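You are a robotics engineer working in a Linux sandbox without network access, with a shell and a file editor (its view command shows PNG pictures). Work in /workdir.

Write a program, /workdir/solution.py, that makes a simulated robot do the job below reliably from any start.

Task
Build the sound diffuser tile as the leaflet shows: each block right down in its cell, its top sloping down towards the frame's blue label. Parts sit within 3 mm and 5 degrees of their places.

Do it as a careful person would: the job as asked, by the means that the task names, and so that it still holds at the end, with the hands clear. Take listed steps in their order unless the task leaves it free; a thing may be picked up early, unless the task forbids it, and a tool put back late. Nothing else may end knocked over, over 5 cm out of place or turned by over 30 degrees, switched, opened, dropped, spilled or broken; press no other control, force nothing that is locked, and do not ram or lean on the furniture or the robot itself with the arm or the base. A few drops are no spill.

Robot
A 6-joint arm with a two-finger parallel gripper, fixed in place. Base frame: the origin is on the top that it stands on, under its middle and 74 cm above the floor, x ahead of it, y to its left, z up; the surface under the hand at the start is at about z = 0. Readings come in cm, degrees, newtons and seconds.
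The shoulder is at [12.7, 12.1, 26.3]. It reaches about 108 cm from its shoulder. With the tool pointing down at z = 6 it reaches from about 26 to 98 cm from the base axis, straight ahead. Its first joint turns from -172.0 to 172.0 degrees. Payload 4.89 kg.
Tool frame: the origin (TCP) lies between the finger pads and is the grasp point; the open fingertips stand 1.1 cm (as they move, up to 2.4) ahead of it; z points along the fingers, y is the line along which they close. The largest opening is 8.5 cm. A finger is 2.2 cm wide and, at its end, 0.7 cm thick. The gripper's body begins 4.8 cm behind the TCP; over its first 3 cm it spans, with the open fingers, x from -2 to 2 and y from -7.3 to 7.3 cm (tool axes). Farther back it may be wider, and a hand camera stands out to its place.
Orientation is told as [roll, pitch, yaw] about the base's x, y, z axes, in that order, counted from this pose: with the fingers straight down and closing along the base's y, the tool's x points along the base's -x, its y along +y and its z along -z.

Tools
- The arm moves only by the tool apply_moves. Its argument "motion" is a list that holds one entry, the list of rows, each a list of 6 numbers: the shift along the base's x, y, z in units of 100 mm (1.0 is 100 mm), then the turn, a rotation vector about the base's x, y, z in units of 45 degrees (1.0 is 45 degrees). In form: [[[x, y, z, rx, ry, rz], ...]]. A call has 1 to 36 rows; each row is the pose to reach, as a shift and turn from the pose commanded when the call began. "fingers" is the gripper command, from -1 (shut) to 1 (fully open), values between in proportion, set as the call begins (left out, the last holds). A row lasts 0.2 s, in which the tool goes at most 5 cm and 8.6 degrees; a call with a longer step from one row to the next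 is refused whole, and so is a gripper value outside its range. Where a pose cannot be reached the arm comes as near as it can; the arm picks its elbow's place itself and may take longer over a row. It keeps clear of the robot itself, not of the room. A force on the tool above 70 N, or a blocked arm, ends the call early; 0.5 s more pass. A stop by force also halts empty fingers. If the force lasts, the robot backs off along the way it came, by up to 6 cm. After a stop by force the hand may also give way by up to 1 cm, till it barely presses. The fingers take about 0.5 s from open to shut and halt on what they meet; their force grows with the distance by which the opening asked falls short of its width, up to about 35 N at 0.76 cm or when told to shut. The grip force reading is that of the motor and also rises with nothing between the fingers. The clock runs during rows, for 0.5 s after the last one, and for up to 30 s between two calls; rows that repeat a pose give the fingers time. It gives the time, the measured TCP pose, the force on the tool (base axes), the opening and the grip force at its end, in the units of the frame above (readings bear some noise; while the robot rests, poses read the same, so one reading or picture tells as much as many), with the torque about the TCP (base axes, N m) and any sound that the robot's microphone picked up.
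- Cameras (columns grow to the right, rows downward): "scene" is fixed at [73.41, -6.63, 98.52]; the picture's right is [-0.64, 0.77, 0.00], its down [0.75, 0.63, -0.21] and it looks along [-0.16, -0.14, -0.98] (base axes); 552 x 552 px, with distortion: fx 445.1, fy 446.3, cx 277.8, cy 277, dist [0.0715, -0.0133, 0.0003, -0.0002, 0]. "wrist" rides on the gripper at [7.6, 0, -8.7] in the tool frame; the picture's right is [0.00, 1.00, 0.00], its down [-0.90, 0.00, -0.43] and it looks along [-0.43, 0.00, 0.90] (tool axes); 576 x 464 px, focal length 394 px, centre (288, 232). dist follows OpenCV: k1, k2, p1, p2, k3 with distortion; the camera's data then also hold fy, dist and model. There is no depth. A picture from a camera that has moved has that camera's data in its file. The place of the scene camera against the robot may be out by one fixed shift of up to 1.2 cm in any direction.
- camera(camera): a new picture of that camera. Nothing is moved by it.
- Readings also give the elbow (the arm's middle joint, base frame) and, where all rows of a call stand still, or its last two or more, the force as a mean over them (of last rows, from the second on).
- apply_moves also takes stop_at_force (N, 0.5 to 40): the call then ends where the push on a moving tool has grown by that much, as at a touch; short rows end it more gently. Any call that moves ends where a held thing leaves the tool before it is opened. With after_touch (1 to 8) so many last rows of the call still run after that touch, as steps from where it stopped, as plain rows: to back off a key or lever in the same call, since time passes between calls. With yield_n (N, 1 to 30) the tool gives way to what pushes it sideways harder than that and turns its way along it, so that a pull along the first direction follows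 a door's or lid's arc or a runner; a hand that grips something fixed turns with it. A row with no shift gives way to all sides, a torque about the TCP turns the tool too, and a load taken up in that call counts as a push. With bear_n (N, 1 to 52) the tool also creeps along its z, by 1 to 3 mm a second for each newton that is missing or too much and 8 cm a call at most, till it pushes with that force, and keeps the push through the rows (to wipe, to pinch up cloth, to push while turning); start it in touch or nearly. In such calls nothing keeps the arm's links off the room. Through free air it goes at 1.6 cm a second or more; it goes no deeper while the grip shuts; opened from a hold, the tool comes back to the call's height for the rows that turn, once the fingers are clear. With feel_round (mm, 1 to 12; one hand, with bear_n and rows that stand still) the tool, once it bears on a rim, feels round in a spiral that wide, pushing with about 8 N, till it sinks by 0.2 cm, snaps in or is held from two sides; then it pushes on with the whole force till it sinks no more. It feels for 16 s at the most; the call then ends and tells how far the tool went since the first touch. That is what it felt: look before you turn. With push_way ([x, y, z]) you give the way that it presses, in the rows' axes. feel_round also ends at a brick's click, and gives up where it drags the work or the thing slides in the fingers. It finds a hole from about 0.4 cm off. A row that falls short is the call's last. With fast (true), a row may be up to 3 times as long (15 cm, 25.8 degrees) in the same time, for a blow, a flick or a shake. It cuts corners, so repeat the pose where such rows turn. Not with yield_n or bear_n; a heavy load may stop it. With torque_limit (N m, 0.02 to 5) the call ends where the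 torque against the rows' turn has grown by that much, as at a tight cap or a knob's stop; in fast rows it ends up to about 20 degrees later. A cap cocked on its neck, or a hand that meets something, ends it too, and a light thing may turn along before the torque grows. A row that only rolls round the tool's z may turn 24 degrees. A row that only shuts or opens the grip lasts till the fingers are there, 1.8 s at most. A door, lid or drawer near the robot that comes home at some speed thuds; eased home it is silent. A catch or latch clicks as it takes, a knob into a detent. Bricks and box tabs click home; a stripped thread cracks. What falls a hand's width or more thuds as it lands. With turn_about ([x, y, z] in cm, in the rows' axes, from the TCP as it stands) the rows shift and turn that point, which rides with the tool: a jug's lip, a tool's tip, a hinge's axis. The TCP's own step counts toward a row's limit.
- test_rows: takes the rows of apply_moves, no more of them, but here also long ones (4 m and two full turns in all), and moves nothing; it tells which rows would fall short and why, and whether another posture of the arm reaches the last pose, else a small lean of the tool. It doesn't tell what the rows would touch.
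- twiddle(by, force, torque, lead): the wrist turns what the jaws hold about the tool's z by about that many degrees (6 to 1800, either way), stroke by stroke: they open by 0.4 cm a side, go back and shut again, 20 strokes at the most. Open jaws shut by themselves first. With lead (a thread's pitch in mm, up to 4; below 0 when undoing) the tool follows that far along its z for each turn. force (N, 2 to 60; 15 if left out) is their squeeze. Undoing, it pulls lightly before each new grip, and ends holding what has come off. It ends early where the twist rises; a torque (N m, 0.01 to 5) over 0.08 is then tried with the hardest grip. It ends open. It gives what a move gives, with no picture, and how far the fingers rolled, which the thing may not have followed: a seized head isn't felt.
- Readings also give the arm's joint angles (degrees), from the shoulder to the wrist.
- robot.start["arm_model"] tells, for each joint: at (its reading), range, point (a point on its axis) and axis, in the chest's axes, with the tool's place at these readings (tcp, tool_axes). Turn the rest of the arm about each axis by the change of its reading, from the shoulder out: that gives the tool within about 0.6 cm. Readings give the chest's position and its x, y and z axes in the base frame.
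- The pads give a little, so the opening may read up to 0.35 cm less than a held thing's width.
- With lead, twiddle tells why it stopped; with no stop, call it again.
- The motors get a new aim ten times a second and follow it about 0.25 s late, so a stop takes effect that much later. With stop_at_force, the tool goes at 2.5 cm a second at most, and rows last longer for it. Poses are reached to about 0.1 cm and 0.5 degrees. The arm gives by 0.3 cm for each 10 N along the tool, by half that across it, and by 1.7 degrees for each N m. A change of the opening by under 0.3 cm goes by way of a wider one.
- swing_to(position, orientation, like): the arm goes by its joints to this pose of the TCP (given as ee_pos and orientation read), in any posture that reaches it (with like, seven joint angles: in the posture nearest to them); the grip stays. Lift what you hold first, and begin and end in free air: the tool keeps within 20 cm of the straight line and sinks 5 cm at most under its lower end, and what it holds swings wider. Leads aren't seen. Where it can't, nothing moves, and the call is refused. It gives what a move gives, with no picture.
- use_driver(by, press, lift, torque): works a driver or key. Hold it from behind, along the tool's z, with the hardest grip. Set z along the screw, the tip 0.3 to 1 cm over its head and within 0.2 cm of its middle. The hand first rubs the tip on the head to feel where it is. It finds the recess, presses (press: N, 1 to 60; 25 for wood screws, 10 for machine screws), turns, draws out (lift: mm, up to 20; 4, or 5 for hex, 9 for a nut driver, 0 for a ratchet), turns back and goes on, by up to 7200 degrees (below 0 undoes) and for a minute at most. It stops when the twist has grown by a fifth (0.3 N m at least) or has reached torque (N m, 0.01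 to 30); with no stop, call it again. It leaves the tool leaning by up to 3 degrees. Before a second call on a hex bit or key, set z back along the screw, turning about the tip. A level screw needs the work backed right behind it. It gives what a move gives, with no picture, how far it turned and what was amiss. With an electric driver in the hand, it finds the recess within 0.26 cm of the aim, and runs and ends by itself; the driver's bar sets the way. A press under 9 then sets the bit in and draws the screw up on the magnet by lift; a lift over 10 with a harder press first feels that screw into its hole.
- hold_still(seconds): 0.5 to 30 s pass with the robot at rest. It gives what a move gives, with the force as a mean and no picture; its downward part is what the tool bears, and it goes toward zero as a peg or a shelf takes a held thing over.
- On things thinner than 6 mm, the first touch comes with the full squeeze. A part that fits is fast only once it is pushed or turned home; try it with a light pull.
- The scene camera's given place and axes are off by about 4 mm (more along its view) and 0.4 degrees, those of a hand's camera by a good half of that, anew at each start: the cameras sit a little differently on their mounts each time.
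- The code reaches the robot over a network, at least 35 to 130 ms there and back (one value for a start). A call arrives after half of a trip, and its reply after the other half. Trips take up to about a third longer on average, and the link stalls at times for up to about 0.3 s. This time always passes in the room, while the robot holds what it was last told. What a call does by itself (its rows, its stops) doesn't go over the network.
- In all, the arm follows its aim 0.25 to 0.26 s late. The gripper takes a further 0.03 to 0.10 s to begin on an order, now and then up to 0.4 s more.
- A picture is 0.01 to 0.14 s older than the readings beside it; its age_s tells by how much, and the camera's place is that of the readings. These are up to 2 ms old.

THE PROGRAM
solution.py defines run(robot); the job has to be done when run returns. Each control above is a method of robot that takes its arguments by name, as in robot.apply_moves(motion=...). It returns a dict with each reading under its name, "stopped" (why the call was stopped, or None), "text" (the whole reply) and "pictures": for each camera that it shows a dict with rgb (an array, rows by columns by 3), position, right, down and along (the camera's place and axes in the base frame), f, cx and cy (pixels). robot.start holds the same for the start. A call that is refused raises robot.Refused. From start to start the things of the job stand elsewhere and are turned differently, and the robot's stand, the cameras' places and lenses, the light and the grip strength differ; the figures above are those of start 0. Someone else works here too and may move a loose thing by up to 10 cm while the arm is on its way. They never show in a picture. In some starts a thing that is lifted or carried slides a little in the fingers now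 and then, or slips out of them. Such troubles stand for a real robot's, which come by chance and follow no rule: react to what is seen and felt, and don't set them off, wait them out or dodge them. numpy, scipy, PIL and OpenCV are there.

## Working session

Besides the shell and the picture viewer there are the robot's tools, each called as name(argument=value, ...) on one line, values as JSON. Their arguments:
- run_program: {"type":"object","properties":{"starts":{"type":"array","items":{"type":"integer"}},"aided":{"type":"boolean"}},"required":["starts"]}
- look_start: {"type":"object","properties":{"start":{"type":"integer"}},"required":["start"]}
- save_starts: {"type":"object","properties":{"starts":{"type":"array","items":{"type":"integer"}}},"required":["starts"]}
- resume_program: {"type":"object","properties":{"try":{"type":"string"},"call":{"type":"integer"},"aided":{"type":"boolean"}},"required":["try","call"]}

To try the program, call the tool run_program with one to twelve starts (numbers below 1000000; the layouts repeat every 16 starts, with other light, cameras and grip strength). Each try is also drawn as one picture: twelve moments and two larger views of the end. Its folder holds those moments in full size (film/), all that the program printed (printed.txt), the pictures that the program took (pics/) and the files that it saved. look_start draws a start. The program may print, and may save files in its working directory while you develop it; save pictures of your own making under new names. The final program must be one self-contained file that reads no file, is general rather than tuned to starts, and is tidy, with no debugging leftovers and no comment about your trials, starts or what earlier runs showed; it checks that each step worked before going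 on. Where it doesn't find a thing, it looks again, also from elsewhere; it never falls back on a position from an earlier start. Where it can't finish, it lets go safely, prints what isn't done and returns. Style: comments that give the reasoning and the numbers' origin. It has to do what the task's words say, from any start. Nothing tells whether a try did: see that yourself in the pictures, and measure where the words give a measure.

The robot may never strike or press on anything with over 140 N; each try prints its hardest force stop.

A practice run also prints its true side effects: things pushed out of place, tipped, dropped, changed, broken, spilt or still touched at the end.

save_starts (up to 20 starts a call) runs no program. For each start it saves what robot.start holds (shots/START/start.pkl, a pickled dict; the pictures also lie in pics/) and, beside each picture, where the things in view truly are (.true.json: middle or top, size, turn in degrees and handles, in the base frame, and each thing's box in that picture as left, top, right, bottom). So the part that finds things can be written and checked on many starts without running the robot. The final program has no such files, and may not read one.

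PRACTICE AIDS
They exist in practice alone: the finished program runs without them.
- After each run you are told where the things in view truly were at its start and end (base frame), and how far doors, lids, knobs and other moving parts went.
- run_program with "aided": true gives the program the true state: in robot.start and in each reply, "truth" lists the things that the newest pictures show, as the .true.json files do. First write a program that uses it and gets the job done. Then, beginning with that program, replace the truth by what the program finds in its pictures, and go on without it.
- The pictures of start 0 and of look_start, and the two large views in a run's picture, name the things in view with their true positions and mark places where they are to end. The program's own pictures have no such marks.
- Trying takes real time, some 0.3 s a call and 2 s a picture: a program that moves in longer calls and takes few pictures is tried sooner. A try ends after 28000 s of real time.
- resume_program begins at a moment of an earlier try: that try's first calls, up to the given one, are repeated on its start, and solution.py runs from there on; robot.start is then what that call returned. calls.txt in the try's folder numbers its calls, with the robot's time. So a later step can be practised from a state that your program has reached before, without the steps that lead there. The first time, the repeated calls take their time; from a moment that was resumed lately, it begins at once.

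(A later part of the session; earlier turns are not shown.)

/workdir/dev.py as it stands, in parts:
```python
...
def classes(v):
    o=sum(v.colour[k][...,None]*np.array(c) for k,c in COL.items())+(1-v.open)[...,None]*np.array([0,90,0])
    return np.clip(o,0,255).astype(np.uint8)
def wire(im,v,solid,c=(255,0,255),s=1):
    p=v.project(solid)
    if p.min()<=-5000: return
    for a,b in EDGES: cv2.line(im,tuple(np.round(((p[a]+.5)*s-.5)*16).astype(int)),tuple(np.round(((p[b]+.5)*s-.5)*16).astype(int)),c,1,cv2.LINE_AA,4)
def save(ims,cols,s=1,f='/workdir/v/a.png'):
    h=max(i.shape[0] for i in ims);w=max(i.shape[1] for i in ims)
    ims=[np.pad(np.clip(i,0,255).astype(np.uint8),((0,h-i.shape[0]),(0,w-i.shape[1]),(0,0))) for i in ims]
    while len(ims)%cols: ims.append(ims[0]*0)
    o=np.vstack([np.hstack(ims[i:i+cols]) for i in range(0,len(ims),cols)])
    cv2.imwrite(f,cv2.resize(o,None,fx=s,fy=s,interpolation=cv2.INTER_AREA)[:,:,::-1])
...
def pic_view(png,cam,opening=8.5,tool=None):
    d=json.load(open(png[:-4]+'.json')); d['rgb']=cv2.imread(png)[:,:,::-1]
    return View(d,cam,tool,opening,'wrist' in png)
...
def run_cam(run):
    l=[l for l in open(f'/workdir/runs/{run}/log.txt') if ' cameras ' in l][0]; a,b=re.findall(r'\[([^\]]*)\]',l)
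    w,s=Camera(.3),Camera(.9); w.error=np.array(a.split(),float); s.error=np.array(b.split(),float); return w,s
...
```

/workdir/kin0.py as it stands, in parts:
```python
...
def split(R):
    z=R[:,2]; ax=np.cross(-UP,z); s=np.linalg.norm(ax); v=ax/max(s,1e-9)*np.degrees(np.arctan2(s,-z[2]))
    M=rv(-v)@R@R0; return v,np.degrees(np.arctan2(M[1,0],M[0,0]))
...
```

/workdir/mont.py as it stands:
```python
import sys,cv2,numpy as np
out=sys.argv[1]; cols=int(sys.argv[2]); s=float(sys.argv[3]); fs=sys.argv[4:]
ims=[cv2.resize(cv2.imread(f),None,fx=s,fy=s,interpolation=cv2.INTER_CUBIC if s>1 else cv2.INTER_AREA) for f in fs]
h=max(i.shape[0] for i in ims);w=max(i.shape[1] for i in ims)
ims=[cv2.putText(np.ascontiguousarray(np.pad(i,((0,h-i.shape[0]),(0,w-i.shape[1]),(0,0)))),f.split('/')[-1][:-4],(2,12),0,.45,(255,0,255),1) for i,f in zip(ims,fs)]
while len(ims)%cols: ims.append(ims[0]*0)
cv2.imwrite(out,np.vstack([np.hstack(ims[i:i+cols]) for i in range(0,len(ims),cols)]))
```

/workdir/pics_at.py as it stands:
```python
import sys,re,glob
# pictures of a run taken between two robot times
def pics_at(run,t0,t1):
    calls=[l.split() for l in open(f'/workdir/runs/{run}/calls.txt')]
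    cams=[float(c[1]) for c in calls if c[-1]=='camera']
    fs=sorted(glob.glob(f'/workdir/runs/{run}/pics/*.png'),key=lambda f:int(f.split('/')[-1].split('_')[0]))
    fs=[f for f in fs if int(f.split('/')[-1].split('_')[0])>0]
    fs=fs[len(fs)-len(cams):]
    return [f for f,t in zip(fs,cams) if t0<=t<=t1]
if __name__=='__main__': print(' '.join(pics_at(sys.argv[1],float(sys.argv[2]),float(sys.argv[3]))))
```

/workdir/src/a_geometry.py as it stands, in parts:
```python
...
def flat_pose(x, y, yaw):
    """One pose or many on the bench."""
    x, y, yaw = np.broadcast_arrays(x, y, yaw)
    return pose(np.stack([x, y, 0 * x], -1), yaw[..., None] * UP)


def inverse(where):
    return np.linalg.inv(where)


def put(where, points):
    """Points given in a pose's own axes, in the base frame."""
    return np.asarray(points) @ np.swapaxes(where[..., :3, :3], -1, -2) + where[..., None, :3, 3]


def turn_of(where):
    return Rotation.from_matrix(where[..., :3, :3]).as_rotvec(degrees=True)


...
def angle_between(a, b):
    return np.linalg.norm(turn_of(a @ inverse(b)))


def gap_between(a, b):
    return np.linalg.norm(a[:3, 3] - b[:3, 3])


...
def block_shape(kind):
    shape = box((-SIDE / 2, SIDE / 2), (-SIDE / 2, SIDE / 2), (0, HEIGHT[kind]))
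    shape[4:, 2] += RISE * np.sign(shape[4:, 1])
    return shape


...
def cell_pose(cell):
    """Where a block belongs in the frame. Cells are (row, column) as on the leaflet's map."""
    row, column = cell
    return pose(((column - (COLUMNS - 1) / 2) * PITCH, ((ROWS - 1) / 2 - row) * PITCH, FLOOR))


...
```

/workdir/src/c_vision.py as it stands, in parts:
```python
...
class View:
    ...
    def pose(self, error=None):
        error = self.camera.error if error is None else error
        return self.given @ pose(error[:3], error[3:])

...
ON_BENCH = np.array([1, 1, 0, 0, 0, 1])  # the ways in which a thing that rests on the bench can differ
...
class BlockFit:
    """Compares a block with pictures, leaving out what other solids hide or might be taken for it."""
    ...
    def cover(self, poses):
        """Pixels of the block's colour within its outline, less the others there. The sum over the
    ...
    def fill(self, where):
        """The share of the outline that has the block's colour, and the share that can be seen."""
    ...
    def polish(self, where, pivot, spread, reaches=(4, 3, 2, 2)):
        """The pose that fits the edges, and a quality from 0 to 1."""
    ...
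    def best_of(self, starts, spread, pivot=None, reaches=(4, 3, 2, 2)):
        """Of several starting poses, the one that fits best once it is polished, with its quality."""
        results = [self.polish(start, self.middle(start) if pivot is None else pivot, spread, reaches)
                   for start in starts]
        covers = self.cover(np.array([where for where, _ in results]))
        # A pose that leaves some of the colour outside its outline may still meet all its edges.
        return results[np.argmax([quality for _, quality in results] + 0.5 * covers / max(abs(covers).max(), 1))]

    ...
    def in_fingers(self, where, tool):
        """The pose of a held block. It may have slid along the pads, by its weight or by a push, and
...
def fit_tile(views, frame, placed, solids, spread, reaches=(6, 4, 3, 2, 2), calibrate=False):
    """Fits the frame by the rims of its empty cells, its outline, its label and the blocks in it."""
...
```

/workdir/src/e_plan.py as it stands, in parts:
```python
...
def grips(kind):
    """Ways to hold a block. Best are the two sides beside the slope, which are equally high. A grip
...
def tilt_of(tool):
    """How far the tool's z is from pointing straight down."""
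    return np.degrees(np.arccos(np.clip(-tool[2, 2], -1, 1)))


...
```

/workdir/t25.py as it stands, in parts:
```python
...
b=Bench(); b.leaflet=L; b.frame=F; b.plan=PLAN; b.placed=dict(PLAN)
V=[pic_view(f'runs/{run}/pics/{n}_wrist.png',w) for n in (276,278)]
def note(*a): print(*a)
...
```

run_program(starts=[4,12], aided=true)

```text
start 4: the program ran to its end; ended at 668 s after 315 calls; force stops 0; side effects: none; picture: runs/021_start4/film.png
truly, at the start (base frame, cm): diffuser frame middle [35.7, -42.7, 1.3], turned 174.0 degrees; short diffuser block middle [24.0, -24.7, 2.3], turned -23.0 degrees; short diffuser block middle [23.3, -72.0, 2.3], turned -66.0 degrees; medium diffuser block middle [11.8, -50.0, 3.5], turned 113.0 degrees; medium diffuser block middle [15.9, -30.3, 3.5], turned 156.0 degrees; medium diffuser block middle [34.4, -56.7, 3.5], turned 159.0 degrees; tall diffuser block middle [35.5, -25.5, 4.8], turned 43.0 degrees; tall diffuser block middle [48.5, -72.2, 4.8], turned 39.0 degrees; tall diffuser block middle [49.0, -15.1, 4.8], turned -83.0 degrees; tallest diffuser block middle [39.9, -64.8, 6.0], turned -116.0 degrees; tallest diffuser block middle [32.9, -11.9, 6.0], turned -153.0 degrees; output valve middle [29.0, -88.6, 5.5], turned -90.0 degrees; small valve middle [23.0, -91.6, 3.9], turned -90.0 degrees
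truly, at the end (base frame, cm): diffuser frame middle [35.2, -42.9, 1.3], turned -171.0 degrees; short diffuser block middle [38.4, -47.3, 3.4], turned -171.0 degrees; short diffuser block middle [36.8, -37.4, 4.0], turned -170.0 degrees; medium diffuser block middle [41.7, -36.9, 4.6], turned -170.0 degrees; medium diffuser block middle [32.8, -43.3, 4.6], turned -170.0 degrees; medium diffuser block middle [28.8, -48.9, 4.6], turned -171.0 degrees; tall diffuser block middle [32.0, -38.5, 5.9], turned -171.0 degrees; tall diffuser block middle [43.2, -46.6, 5.9], turned -171.0 degrees; tall diffuser block middle [28.0, -44.1, 5.9], turned -171.0 degrees; tallest diffuser block middle [33.6, -48.1, 7.1], turned -171.0 degrees; tallest diffuser block middle [37.6, -42.5, 7.1], turned -170.0 degrees; leaflet middle [57.6, -41.2, 20.3], turned -87.0 degrees
Looking again: the block doesn't sit right in its cell.
Looking again: the block doesn't sit right in its cell.
Looking again: the frame can't be gripped.
Looking again: the block doesn't sit right in its cell.
The tile is built.

start 12: the program ran to its end; ended at 771 s after 332 calls; force stops 0; side effects: none; picture: runs/021_start12/film.png
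truly, at the start (base frame, cm): diffuser frame middle [52.0, -33.6, 1.3], turned 170.0 degrees; short diffuser block middle [70.5, -22.7, 2.3], turned -113.0 degrees; short diffuser block middle [29.2, -19.7, 2.3], turned -177.0 degrees; medium diffuser block middle [38.8, -16.4, 3.5], turned 23.0 degrees; medium diffuser block middle [85.7, -10.0, 3.5], turned 99.0 degrees; medium diffuser block middle [31.6, -30.4, 3.5], turned 85.0 degrees; tall diffuser block middle [72.9, -33.7, 4.8], turned 163.0 degrees; tall diffuser block middle [22.2, -37.1, 4.8], turned -105.0 degrees; tall diffuser block middle [75.0, -41.2, 4.8], turned -21.0 degrees; tallest diffuser block middle [31.2, -40.5, 6.0], turned 66.0 degrees; tallest diffuser block middle [87.3, -44.3, 6.0], turned 137.0 degrees; leaflet middle [53.0, -57.4, 20.3], turned 180.0 degrees; output valve middle [6.4, -29.0, 5.5], turned 180.0 degrees
truly, at the end (base frame, cm): diffuser frame middle [48.0, -30.4, 1.3], turned 180.0 degrees; short diffuser block middle [50.4, -35.3, 3.4], turned 180.0 degrees; short diffuser block middle [50.4, -25.6, 3.4], turned 180.0 degrees; medium diffuser block middle [45.5, -30.4, 4.6], turned 180.0 degrees; medium diffuser block middle [55.3, -25.6, 4.6], turned 180.0 degrees; medium diffuser block middle [40.7, -35.2, 4.6], turned 180.0 degrees; tall diffuser block middle [55.3, -35.3, 5.9], turned 180.0 degrees; tall diffuser block middle [40.7, -30.3, 5.9], turned 180.0 degrees; tall diffuser block middle [45.6, -25.5, 5.9], turned 180.0 degrees; tallest diffuser block middle [45.5, -35.2, 7.1], turned 180.0 degrees; tallest diffuser block middle [50.4, -30.4, 7.1], turned 179.0 degrees; leaflet middle [53.0, -57.4, 20.3], turned 180.0 degrees
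Looking again: the block doesn't go into its cell.
Looking again: the block doesn't sit right in its cell.
Looking again: the frame is not where it was.
Looking again: the block doesn't sit right in its cell.
The tile is built.
```

```bash
cd /workdir && grep -v "cand\|cameras\| frame 0.[6-9]" runs/021_start4/log.txt | sed 's/^[0-9]*s //' | cut -c1-170
```

```text
t=5 bearings 0 0.81 True
t=22 leaflet 0.73 [ 48.46 -41.51] -88.29 wyrt-rtwtyw-
t=32 survey [] 40 [('r', 33.0, -11.8, 5.6, -153, 1.0), ('r', 40.0, -64.8, 5.6, -115, 1.0), ('t', 15.9, -30.3, 3.1, 156, 1.0), ('t', 11.8, -50.1, 3.1, 112, 1.0), ('t', 34.
t=32 pull 0.90 16.00
t=62 examine yellow 0.86 0.91 0.07 1.49 1.00 0.00
t=68 before closing 0.83 0.05 [-0.05 -0.05 -0.05]
t=81 hold 0.75 [-0.02 -0.01  0.06] 0.17
t=85   first 1.16 [0.   0.06] [-0.5  0.2 -1. ]
t=88   push {} -0.09
t=88 in (0, 1) -0.09 [-1.46  1.5   7.89]
t=91 seat (0, 1) 0.86 (0.929561, 1.0) [-0.01 -0.    0.07] 0.47
t=97 examine yellow 0.88 0.90 0.07 0.73 1.00 -0.00
t=103 before closing 0.88 0.07 [ 0.   -0.04 -0.07]
t=106 HARNESS wrong yellow 180
t=117   first 1.29 [ 0.02 -0.01] [-0.1 -0.2  2.1]
t=119   push {} -0.01
t=119 in (2, 1) -0.01 [-1.27  2.22  6.87]
t=123 seat (2, 1) 0.87 (0.9123866, 1.0) [-0.    0.01  0.03] 179.91
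t=131 seat (2, 1) 0.86 (0.8881389, 1.0) [-0.04  0.07  0.02] 179.69
t=131 SETBACK the block doesn't sit right in its cell None [ 34.02 -40.94  25.64]
t=142 survey [] 33 [('r', 32.9, -11.9, 5.6, -153, 1.0), ('r', 40.0, -64.8, 5.6, -116, 1.0), ('t', 15.9, -30.3, 3.1, 155, 1.0), ('t', 11.9, -50.1, 3.1, 112, 1.0), ('t', 34
t=160 examine yellow 0.81 0.88 0.19 2.31 1.00 1.19
t=169 before closing 0.84 0.06 [ 0.07 -0.01 -0.13]
t=184 hold 0.74 [ 0.24 -0.01  1.32] 23.05
t=190   first -0.26 [-0.06  0.07] [-0.8  1.9  0.5]
t=190 in (2, 1) -0.26 [-0.8  1.9  0.5]
t=193 seat (2, 1) 0.76 (0.9771071, 1.0) [-0.05  0.01  0.57] 89.60
t=205 seat (2, 1) 0.71 (0.9663952, 1.0) [-0.04 -0.04 -0.13] 3.43
t=209 examine teal 0.83 0.93 0.11 0.49 1.00 0.00
t=214 before closing 0.83 0.01 [ 0.03 -0.07  0.04]
t=224 hold 0.90 [-0.02  0.1   0.01] 0.50
t=230   first 0.01 [0.06 0.08] [-0.5  0.2 -0.5]
t=230 in (0, 3) 0.01 [-0.5  0.2 -0.5]
t=233 seat (0, 3) 0.90 (0.91684353, 1.0) [-0.01  0.01 -0.04] 0.78
t=237 examine teal 0.89 0.92 0.06 0.54 1.00 0.00
t=242 before closing 0.85 0.04 [-0.04 -0.06  0.06]
t=251 hold 0.82 [-0.02  0.02  0.51] 1.47
t=259   first 0.01 [-0.01 -0.01] [-0.6  0.4  1. ]
t=259 in (1, 2) 0.01 [-0.6  0.4  1. ]
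t=262 seat (1, 2) 0.90 (0.940592, 0.8876405) [-0.02 -0.    0.07] 0.17
t=265 examine teal 0.82 0.91 0.09 1.00 1.00 0.00
t=271 before closing 0.86 0.09 [ 0.04 -0.06 -0.1 ]
t=274 HARNESS wrong teal 90
t=284   first 1.39 [0.01 0.09] [-2.6 -1.9  0.8]
t=287   push {} 1.34
t=290   push {'feel_round': 4} 0.01
t=290 in (2, 0) 0.01 [-1.62  0.53  5.96]
t=293 seat (2, 0) 0.90 (0.9393517, 1.0) [ 0.01  0.   -0.12] 90.07
t=307 seat (2, 0) 0.81 (0.7720264, 1.0) [-0.04 -0.    0.05] 89.71
t=307 SETBACK the block doesn't sit right in its cell None [ 34.19 -41.18  25.73]
t=319 survey ['red'] 42 [('r', 40.1, -64.8, 5.6, -116, 1.0), ('w', 49.0, -15.0, 4.3, -82, 1.0), ('w', 35.6, -25.4, 4.3, 43, 1.0), ('w', 48.5, -72.1, 4.3, 39, 1.0), ('t', 
t=346 survey [] 50 [('r', 40.1, -64.8, 5.6, -115, 1.0), ('w', 49.1, -15.1, 4.3, -82, 1.0), ('w', 35.6, -25.4, 4.3, 43, 1.0), ('w', 48.6, -72.1, 4.3, 39, 1.0), ('r', 33.0,
t=372 examine teal 0.80 0.93 0.08 0.88 1.00 1.12
t=382 before closing 0.94 0.02 [ 0.04 -0.11 -0.01]
t=392 hold 0.93 [ 0.01 -0.08  0.01] 0.33
t=398   first 1.27 [ 0.04 -0.03] [-1.2  0.6 -0.5]
t=401   push {} -0.03
t=401 in (2, 0) -0.03 [-0.91  1.97  7.44]
t=405 seat (2, 0) 0.94 (0.9354046, 1.0) [-0.03  0.01  0.02] 0.23
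t=416 examine white 0.85 0.91 0.13 0.70 1.00 0.00
t=422 before closing 0.87 0.01 [-0.06  0.07 -0.18]
t=433 hold 0.89 [ 0.    0.04 -0.04] 0.37
t=441   first 0.06 [-0.07  0.07] [-0.4  0.3  0.8]
t=441 in (2, 2) 0.06 [-0.4  0.3  0.8]
t=444 seat (2, 2) 0.93 (0.9963634, 1.0) [-0.03 -0.03  0.1 ] 0.19
t=444 HARNESS shift
t=444 pull 5.00 8.00
t=444 SETBACK the frame can't be gripped None [ 31.88 -38.65  17.14]
t=456 survey [] 35 [('r', 32.9, -11.9, 5.6, -153, 1.0), ('r', 40.0, -64.8, 5.6, -116, 1.0), ('w', 49.0, -15.1, 4.3, -82, 1.0), ('w', 48.5, -72.2, 4.3, 39, 1.0)]
t=464 examine white 0.90 0.93 0.08 0.50 1.00 0.00
t=469 before closing 0.95 0.06 [-0.07 -0.03  0.06]
t=482 hold 0.75 [ 0.14 -0.04 -0.11] 0.41
t=488   first 1.42 [0.11 0.01] [ 0.5  0.1 -1.1]
t=491   push {} 0.09
t=491 in (0, 0) 0.09 [-1.25  2.61  7.05]
t=495 seat (0, 0) 0.87 (0.79616517, 1.0) [ 0.04 -0.    0.17] 0.44
t=502 examine white 0.86 0.93 0.15 0.49 1.00 0.00
t=507 before closing 0.93 0.02 [-0.04  0.11 -0.2 ]
t=515 hold 0.95 [0.01 0.01 0.02] 0.37
t=523   first 1.17 [0.11 0.01] [-0.9  0.7 -0.8]
t=525   push {} -0.03
t=525 in (1, 3) -0.03 [-2.19  0.99  7.9 ]
t=529 seat (1, 3) 0.82 (0.769745, 1.0) [-0.03 -0.01  0.01] 0.33
t=535 examine red 0.88 0.94 0.05 0.49 1.00 -0.00
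t=541 before closing 0.90 0.02 [-0.06  0.06 -0.05]
t=547 hold 0.95 [0.   0.03 0.05] 0.54
t=556   first -0.06 [0.02 0.09] [-0.7 -0.6  0.2]
t=556 in (0, 2) -0.06 [-0.7 -0.6  0.2]
t=559 seat (0, 2) 0.84 (0.8507541, 1.0) [ 0.   -0.01 -0.06] 0.46
t=563 examine red 0.82 0.95 0.14 0.12 1.00 0.00
t=569 before closing 0.89 0.03 [-0.09 -0.03 -0.1 ]
t=572 HARNESS wrong red 180
t=586   first 1.38 [0.01 0.03] [-0.7 -0.5 -0.7]
t=589   push {} 1.27
t=592   push {'feel_round': 4} -0.03
t=592 in (1, 1) -0.03 [-1.07  2.36  5.62]
t=595 seat (1, 1) 0.89 (0.95870453, 1.0) [-0.02  0.04  0.1 ] 179.56
t=603 seat (1, 1) 0.93 (0.87963116, 0.9472373) [-0.04  0.03  0.1 ] 179.51
t=603 SETBACK the block doesn't sit right in its cell None [ 34.16 -41.16  25.81]
t=615 frame 0.55 [-0.14  0.07] 2.04
t=615 survey [] 23 [('r', 37.7, -42.4, 6.9, 10, 1.0)]
t=626 examine red 0.84 0.90 0.17 0.73 1.00 1.18
t=634 before closing 0.83 0.03 [-0.03 -0.03 -0.12]
t=644 hold 0.94 [-0.04 -0.02  0.09] 0.61
t=653   first 1.24 [-0.02 -0.05] [-0.5 -0.5 -0.6]
t=656   push {} 0.00
t=656 in (1, 1) 0.00 [-1.53  2.05  6.49]
t=660 frame 0.59 [ 0.01 -0.04] 0.02
t=660 seat (1, 1) 0.88 (0.9700607, 1.0) [-0.03  0.02  0.17] 0.55
t=668 seat (0, 1) 0.87 (0.8532202, 0.48819247) [-0.01 -0.04 -0.03] 0.66
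t=668 seat (2, 1) 0.63 (0.9118037, 0.50729465) [-0.01  0.01  0.32] 179.69
t=668 seat (0, 3) 0.85 (0.89482886, 0.8335784) [ 0.01 -0.01 -0.02] 0.52
t=668 seat (1, 2) 0.91 (0.92447513, 0.49662045) [ 0.01 -0.01  0.07] 0.60
t=668 seat (2, 0) 0.84 (0.8444025, 1.0) [ 0.   -0.01  0.01] 0.39
t=668 seat (2, 2) 0.93 (0.98705953, 0.9255726) [-0.01 -0.04  0.07] 0.64
t=668 seat (0, 0) 0.87 (0.8999727, 1.0) [ 0.01 -0.01  0.08] 0.50
t=668 seat (1, 3) 0.84 (0.9094359, 0.99559295) [-0.03 -0.01  0.06] 0.16
t=668 seat (0, 2) 0.75 (0.8529528, 0.9347826) [0.02 0.03 0.11] 0.13
t=668 seat (1, 1) 0.91 (0.94689655, 0.94330275) [-0.05 -0.01  0.07] 0.27
```

```bash
cd /workdir && python pics_at.py 021_start4 158 206; grep -n "" runs/021_start4/calls.txt | awk -F: '$1>68 && $1<100' | cut -c1-150
```

```text
/workdir/runs/021_start4/pics/102_wrist.png /workdir/runs/021_start4/pics/106_wrist.png /workdir/runs/021_start4/pics/113_wrist.png /workdir/runs/021_start4/pics/118_wrist.png /workdir/runs/021_start4/pics/121_wrist.png /workdir/runs/021_start4/pics/125_wrist.png
69:69 128.4 s apply_moves
70:70 131.2 s apply_moves
71:71 131.2 s camera
72:72 132.6 s apply_moves
73:73 136.2 s apply_moves
74:74 136.2 s camera
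75:75 136.3 s camera
76:76 139.2 s apply_moves
77:77 139.3 s camera
78:78 142.3 s apply_moves
79:79 142.4 s camera
80:80 142.5 s camera
81:81 157.7 s apply_moves
82:82 160.2 s apply_moves
83:83 160.3 s camera
84:84 165.4 s apply_moves
85:85 169.2 s apply_moves
86:86 169.3 s camera
87:87 171.0 s apply_moves
88:88 172.5 s apply_moves
89:89 176.3 s apply_moves
90:90 179.9 s apply_moves
91:91 183.9 s apply_moves
92:92 184.0 s camera
93:93 189.5 s apply_moves
94:94 190.7 s apply_moves
95:95 192.6 s apply_moves
96:96 192.7 s camera
97:97 196.0 s apply_moves
98:98 199.0 s apply_moves
99:99 199.1 s camera
```

```bash
cd /workdir && python mont.py v/a.png 3 0.9 $(python pics_at.py 021_start4 158 206)
```

```text
(no output)
```

View /workdir/v/a.png

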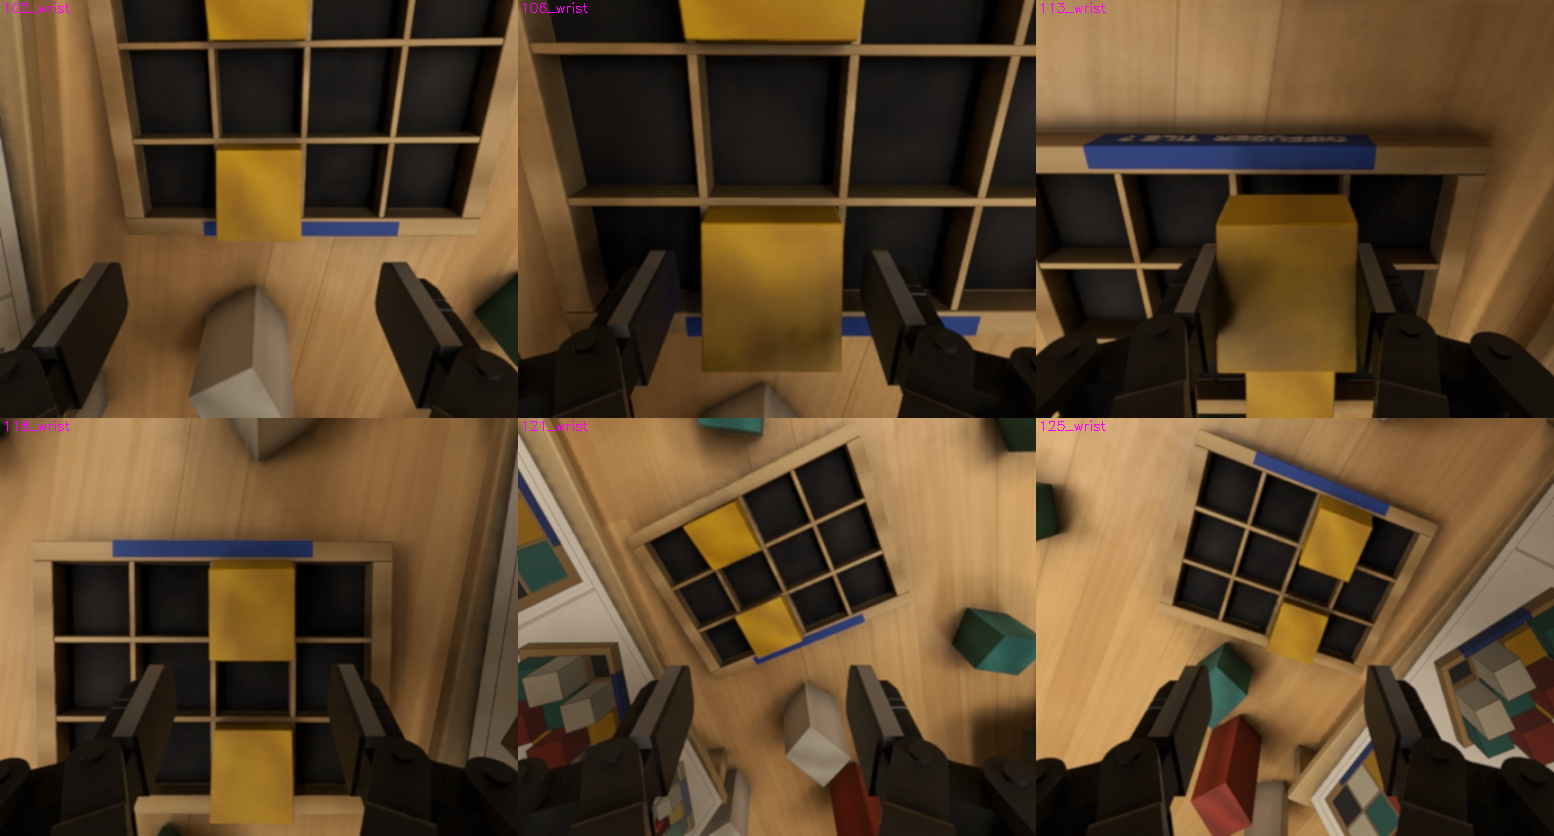

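```bash
cd /workdir && cat > t31.py <<'E'
exec(open('dev.py').read())
run='021_start4'; cam=run_cam(run)[0]
P=lambda n,o: pic_view(f'runs/{run}/pics/{n}_wrist.png',cam,o)
frame=flat_pose(35.2,-42.9,-170.5)
v0=P('102',8.5); frame,_=fit_tile([v0],frame,{(0,1):'yellow'},[],ON_BENCH*(.5,.5,0,0,0,2))
b=frame@cell_pose((2,1))@pose(turn=(0,0,180))
v1=P('106',6.5); v2=P('113',4.5); v3=P('118',5.5)
held=inverse(v1.tool)@b; where=v2.tool@held
print(tilt_of(v1.tool),tilt_of(v2.tool),tilt_of(v3.tool))
fit=BlockFit('yellow',[v2],where[:3,3],[],[])
pads, spread = v2.tool @ pose((0, 0, 1.2)), np.array([0.3, 0.08, 0.3, 0.5, 3, 0.5])
kept,q=fit.polish(where,pads,spread); print('kept',q,fit.fill(kept),gap_between(kept,where),angle_between(kept,where))
ims=[]
for i in range(3):
    f,q=fit.in_fingers(where,v2.tool); print(q,fit.fill(f),(inverse(pads)@f@inverse(where)@pads)[:3,3],turn_of(inverse(pads)@f@inverse(where)@pads), fit.cover(np.array([kept,f])))
for w in (where,kept,f):
    im=cv2.resize(v2.image,None,fx=2,fy=2).astype(np.uint8); wire(im,v2,put(w,block_shape('yellow')),s=2); ims.append(im[350:,300:850])
ims.append(cv2.resize(classes(v2),None,fx=2,fy=2)[350:,300:850])
save(ims,4,.7)
E
python t31.py
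```

```text
2.6618876837755674 0.18572769122264857 22.887418416926092
kept 0.703021751395019 (np.float32(0.7740799), np.float32(0.71590906)) 0.18638516339994088 1.3391646423320394
0.703021751395019 (np.float32(0.7740799), np.float32(0.71590906)) [-0.1  -0.05  0.08] [-0.04 -1.34 -0.04] [14763.94 14763.94]
0.7627619073638158 (np.float32(0.9035727), np.float32(0.78562975)) [ 0.17 -0.01  1.49] [  0.06 -20.19  -0.18] [14763.94 16215.96]
0.7474498961161753 (np.float32(0.9270629), np.float32(0.82794744)) [-0.07  0.06  2.07] [ -0.07 -20.18  -0.1 ] [14763.94 15453.97]
```

View /workdir/v/a.png

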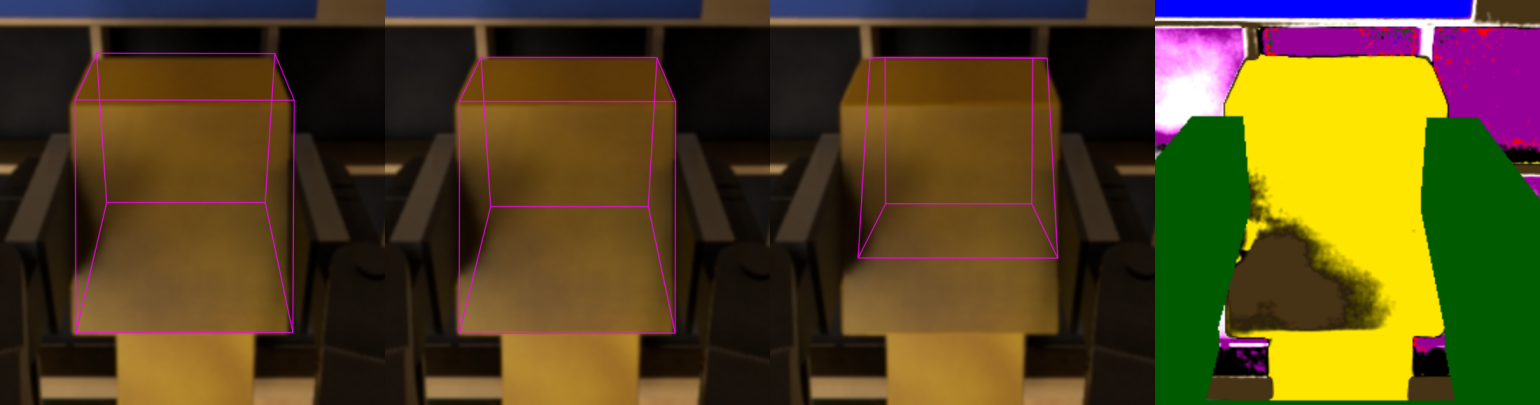

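```bash
cd /workdir && cat holds.py pics_at.py; ls runs; grep -h " hold " runs/01[5-9]*/log.txt runs/02*/log.txt | sed 's/.*hold //' | tr -d '[]' | awk '{d=sqrt($2*$2+$3*$3+$4*$4); if (d>0.3 || $5>2) print}' | column -c 200
```

```text
exec(open('dev.py').read())
def holds():
  for run in '009_start2 011_start5 011_start6 011_start14 011_start3'.split():
    s=int(run.split('start')[1]); B=true_blocks(all_things(s)); V=list(run_views(run)); cam=V[0].camera
    for v,nx in zip(V,V[1:]):
        for b in B:
            l=put(inverse(v.tool),[b.pose[:3,3]+UP*(HEIGHT[b.kind]-1)])[0]
            if np.hypot(*l[:2])<2 and -3<l[2]<4 and not (run=='011_start6' and v.tag>'240') and not (run=='011_start3' and v.tag<'070'):
                w,q=BlockFit(b.kind,[v],b.middle,[],[]).polish(b.pose,b.pose,ON_BENCH*(.5,.5,0,0,0,5))
                if q>.6: yield run,nx.tag,b.kind,inverse(v.tool)@w
if __name__=='__main__': pickle.dump(list(holds()),open('v/holds.pkl','wb'))
import sys,re,glob
# pictures of a run taken between two robot times
def pics_at(run,t0,t1):
    calls=[l.split() for l in open(f'/workdir/runs/{run}/calls.txt')]
    cams=[float(c[1]) for c in calls if c[-1]=='camera']
    fs=sorted(glob.glob(f'/workdir/runs/{run}/pics/*.png'),key=lambda f:int(f.split('/')[-1].split('_')[0]))
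    fs=[f for f in fs if int(f.split('/')[-1].split('_')[0])>0]
    fs=fs[len(fs)-len(cams):]
    return [f for f,t in zip(fs,cams) if t0<=t<=t1]
if __name__=='__main__': print(' '.join(pics_at(sys.argv[1],float(sys.argv[2]),float(sys.argv[3]))))
002_start1
003_start5
004_start0
004_start13
004_start3
004_start4
004_start6
004_start9
005_start13
006_start2
007_start2
008_start2
009_start2
011_start14
011_start3
011_start5
011_start6
012_start3
013_start3
014_start0
014_start3
015_start0
015_start3
016_start3
017_start3
018_start3
018_start9
019_start10
019_start12
019_start2
019_start8
020_start10
020_start2
021_start12
021_start4bash: column: command not found
```

```bash
cd /workdir && cat > holds2.py <<'E'
exec(open('dev.py').read())
def timed(run):
    calls=[l.split() for l in open(f'runs/{run}/calls.txt')]
    cams=[float(c[1]) for c in calls if c[-1]=='camera']
    fs=sorted(glob.glob(f'runs/{run}/pics/*.png'),key=lambda f:int(f.split('/')[-1].split('_')[0]))
    fs=[f for f in fs if int(f.split('/')[-1].split('_')[0])>0]
    fs=fs[len(fs)-len(cams):]
    return lambda t: min((x for x in zip(cams,fs) if 'wrist' in x[1]),key=lambda x:abs(x[0]-t))[1]
if __name__=='__main__':
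  out=[]
  for run in sorted(r for r in __import__('os').listdir('runs') if r[:3]>='018'):
    at=timed(run); cam=run_cam(run)[0]; held=None
    for f in [at(20)]: pic_view(f,cam)
    for l in open(f'runs/{run}/log.txt'):
        m=re.match(r'\d+s t=(\d+) (\w+) (\S+) (\S+)',l)
        if not m: continue
        t=float(m.group(1))
        if m.group(2)=='examine': kind,ex=m.group(3),at(t)
        if m.group(2)=='before' and float(m.group(4))>.45:
            a,b=pic_view(ex,cam,8.5),pic_view(at(t),cam,6.5)
            G=grips(kind); W=np.array([b.tool@inverse(g.pose) for g in G])
            fit=BlockFit(kind,[a,b],b.tool[:3,3],[],[]); c=fit.cover(W); c[put(W,block_shape(kind))[...,2].min(1)<-.5]=-1e9
            k=np.argsort(-c)[:8]; w,q=fit.best_of(W[k],np.array([.2,.2,.2,2,2,2]))
            held=inverse(b.tool)@w; width=min(zip(G,W),key=lambda x:gap_between(x[1],w)+.1*angle_between(x[1],w))[0].width; cq=q
        if m.group(2)=='hold': out.append((run,at(t),kind,held,width,cq,l.split('hold')[1].strip())); 
    print(run,len(out),flush=True)
  pickle.dump(out,open('v/holds2.pkl','wb'))
E
time python holds2.py
```

```text
018_start3 13
018_start9 25
019_start10 40
019_start12 53
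019_start2 71
019_start8 85
020_start10 101
020_start2 113
021_start12 128
021_start4 138
real	0m44.987s
user	0m43.409s
sys	0m0.399s
```

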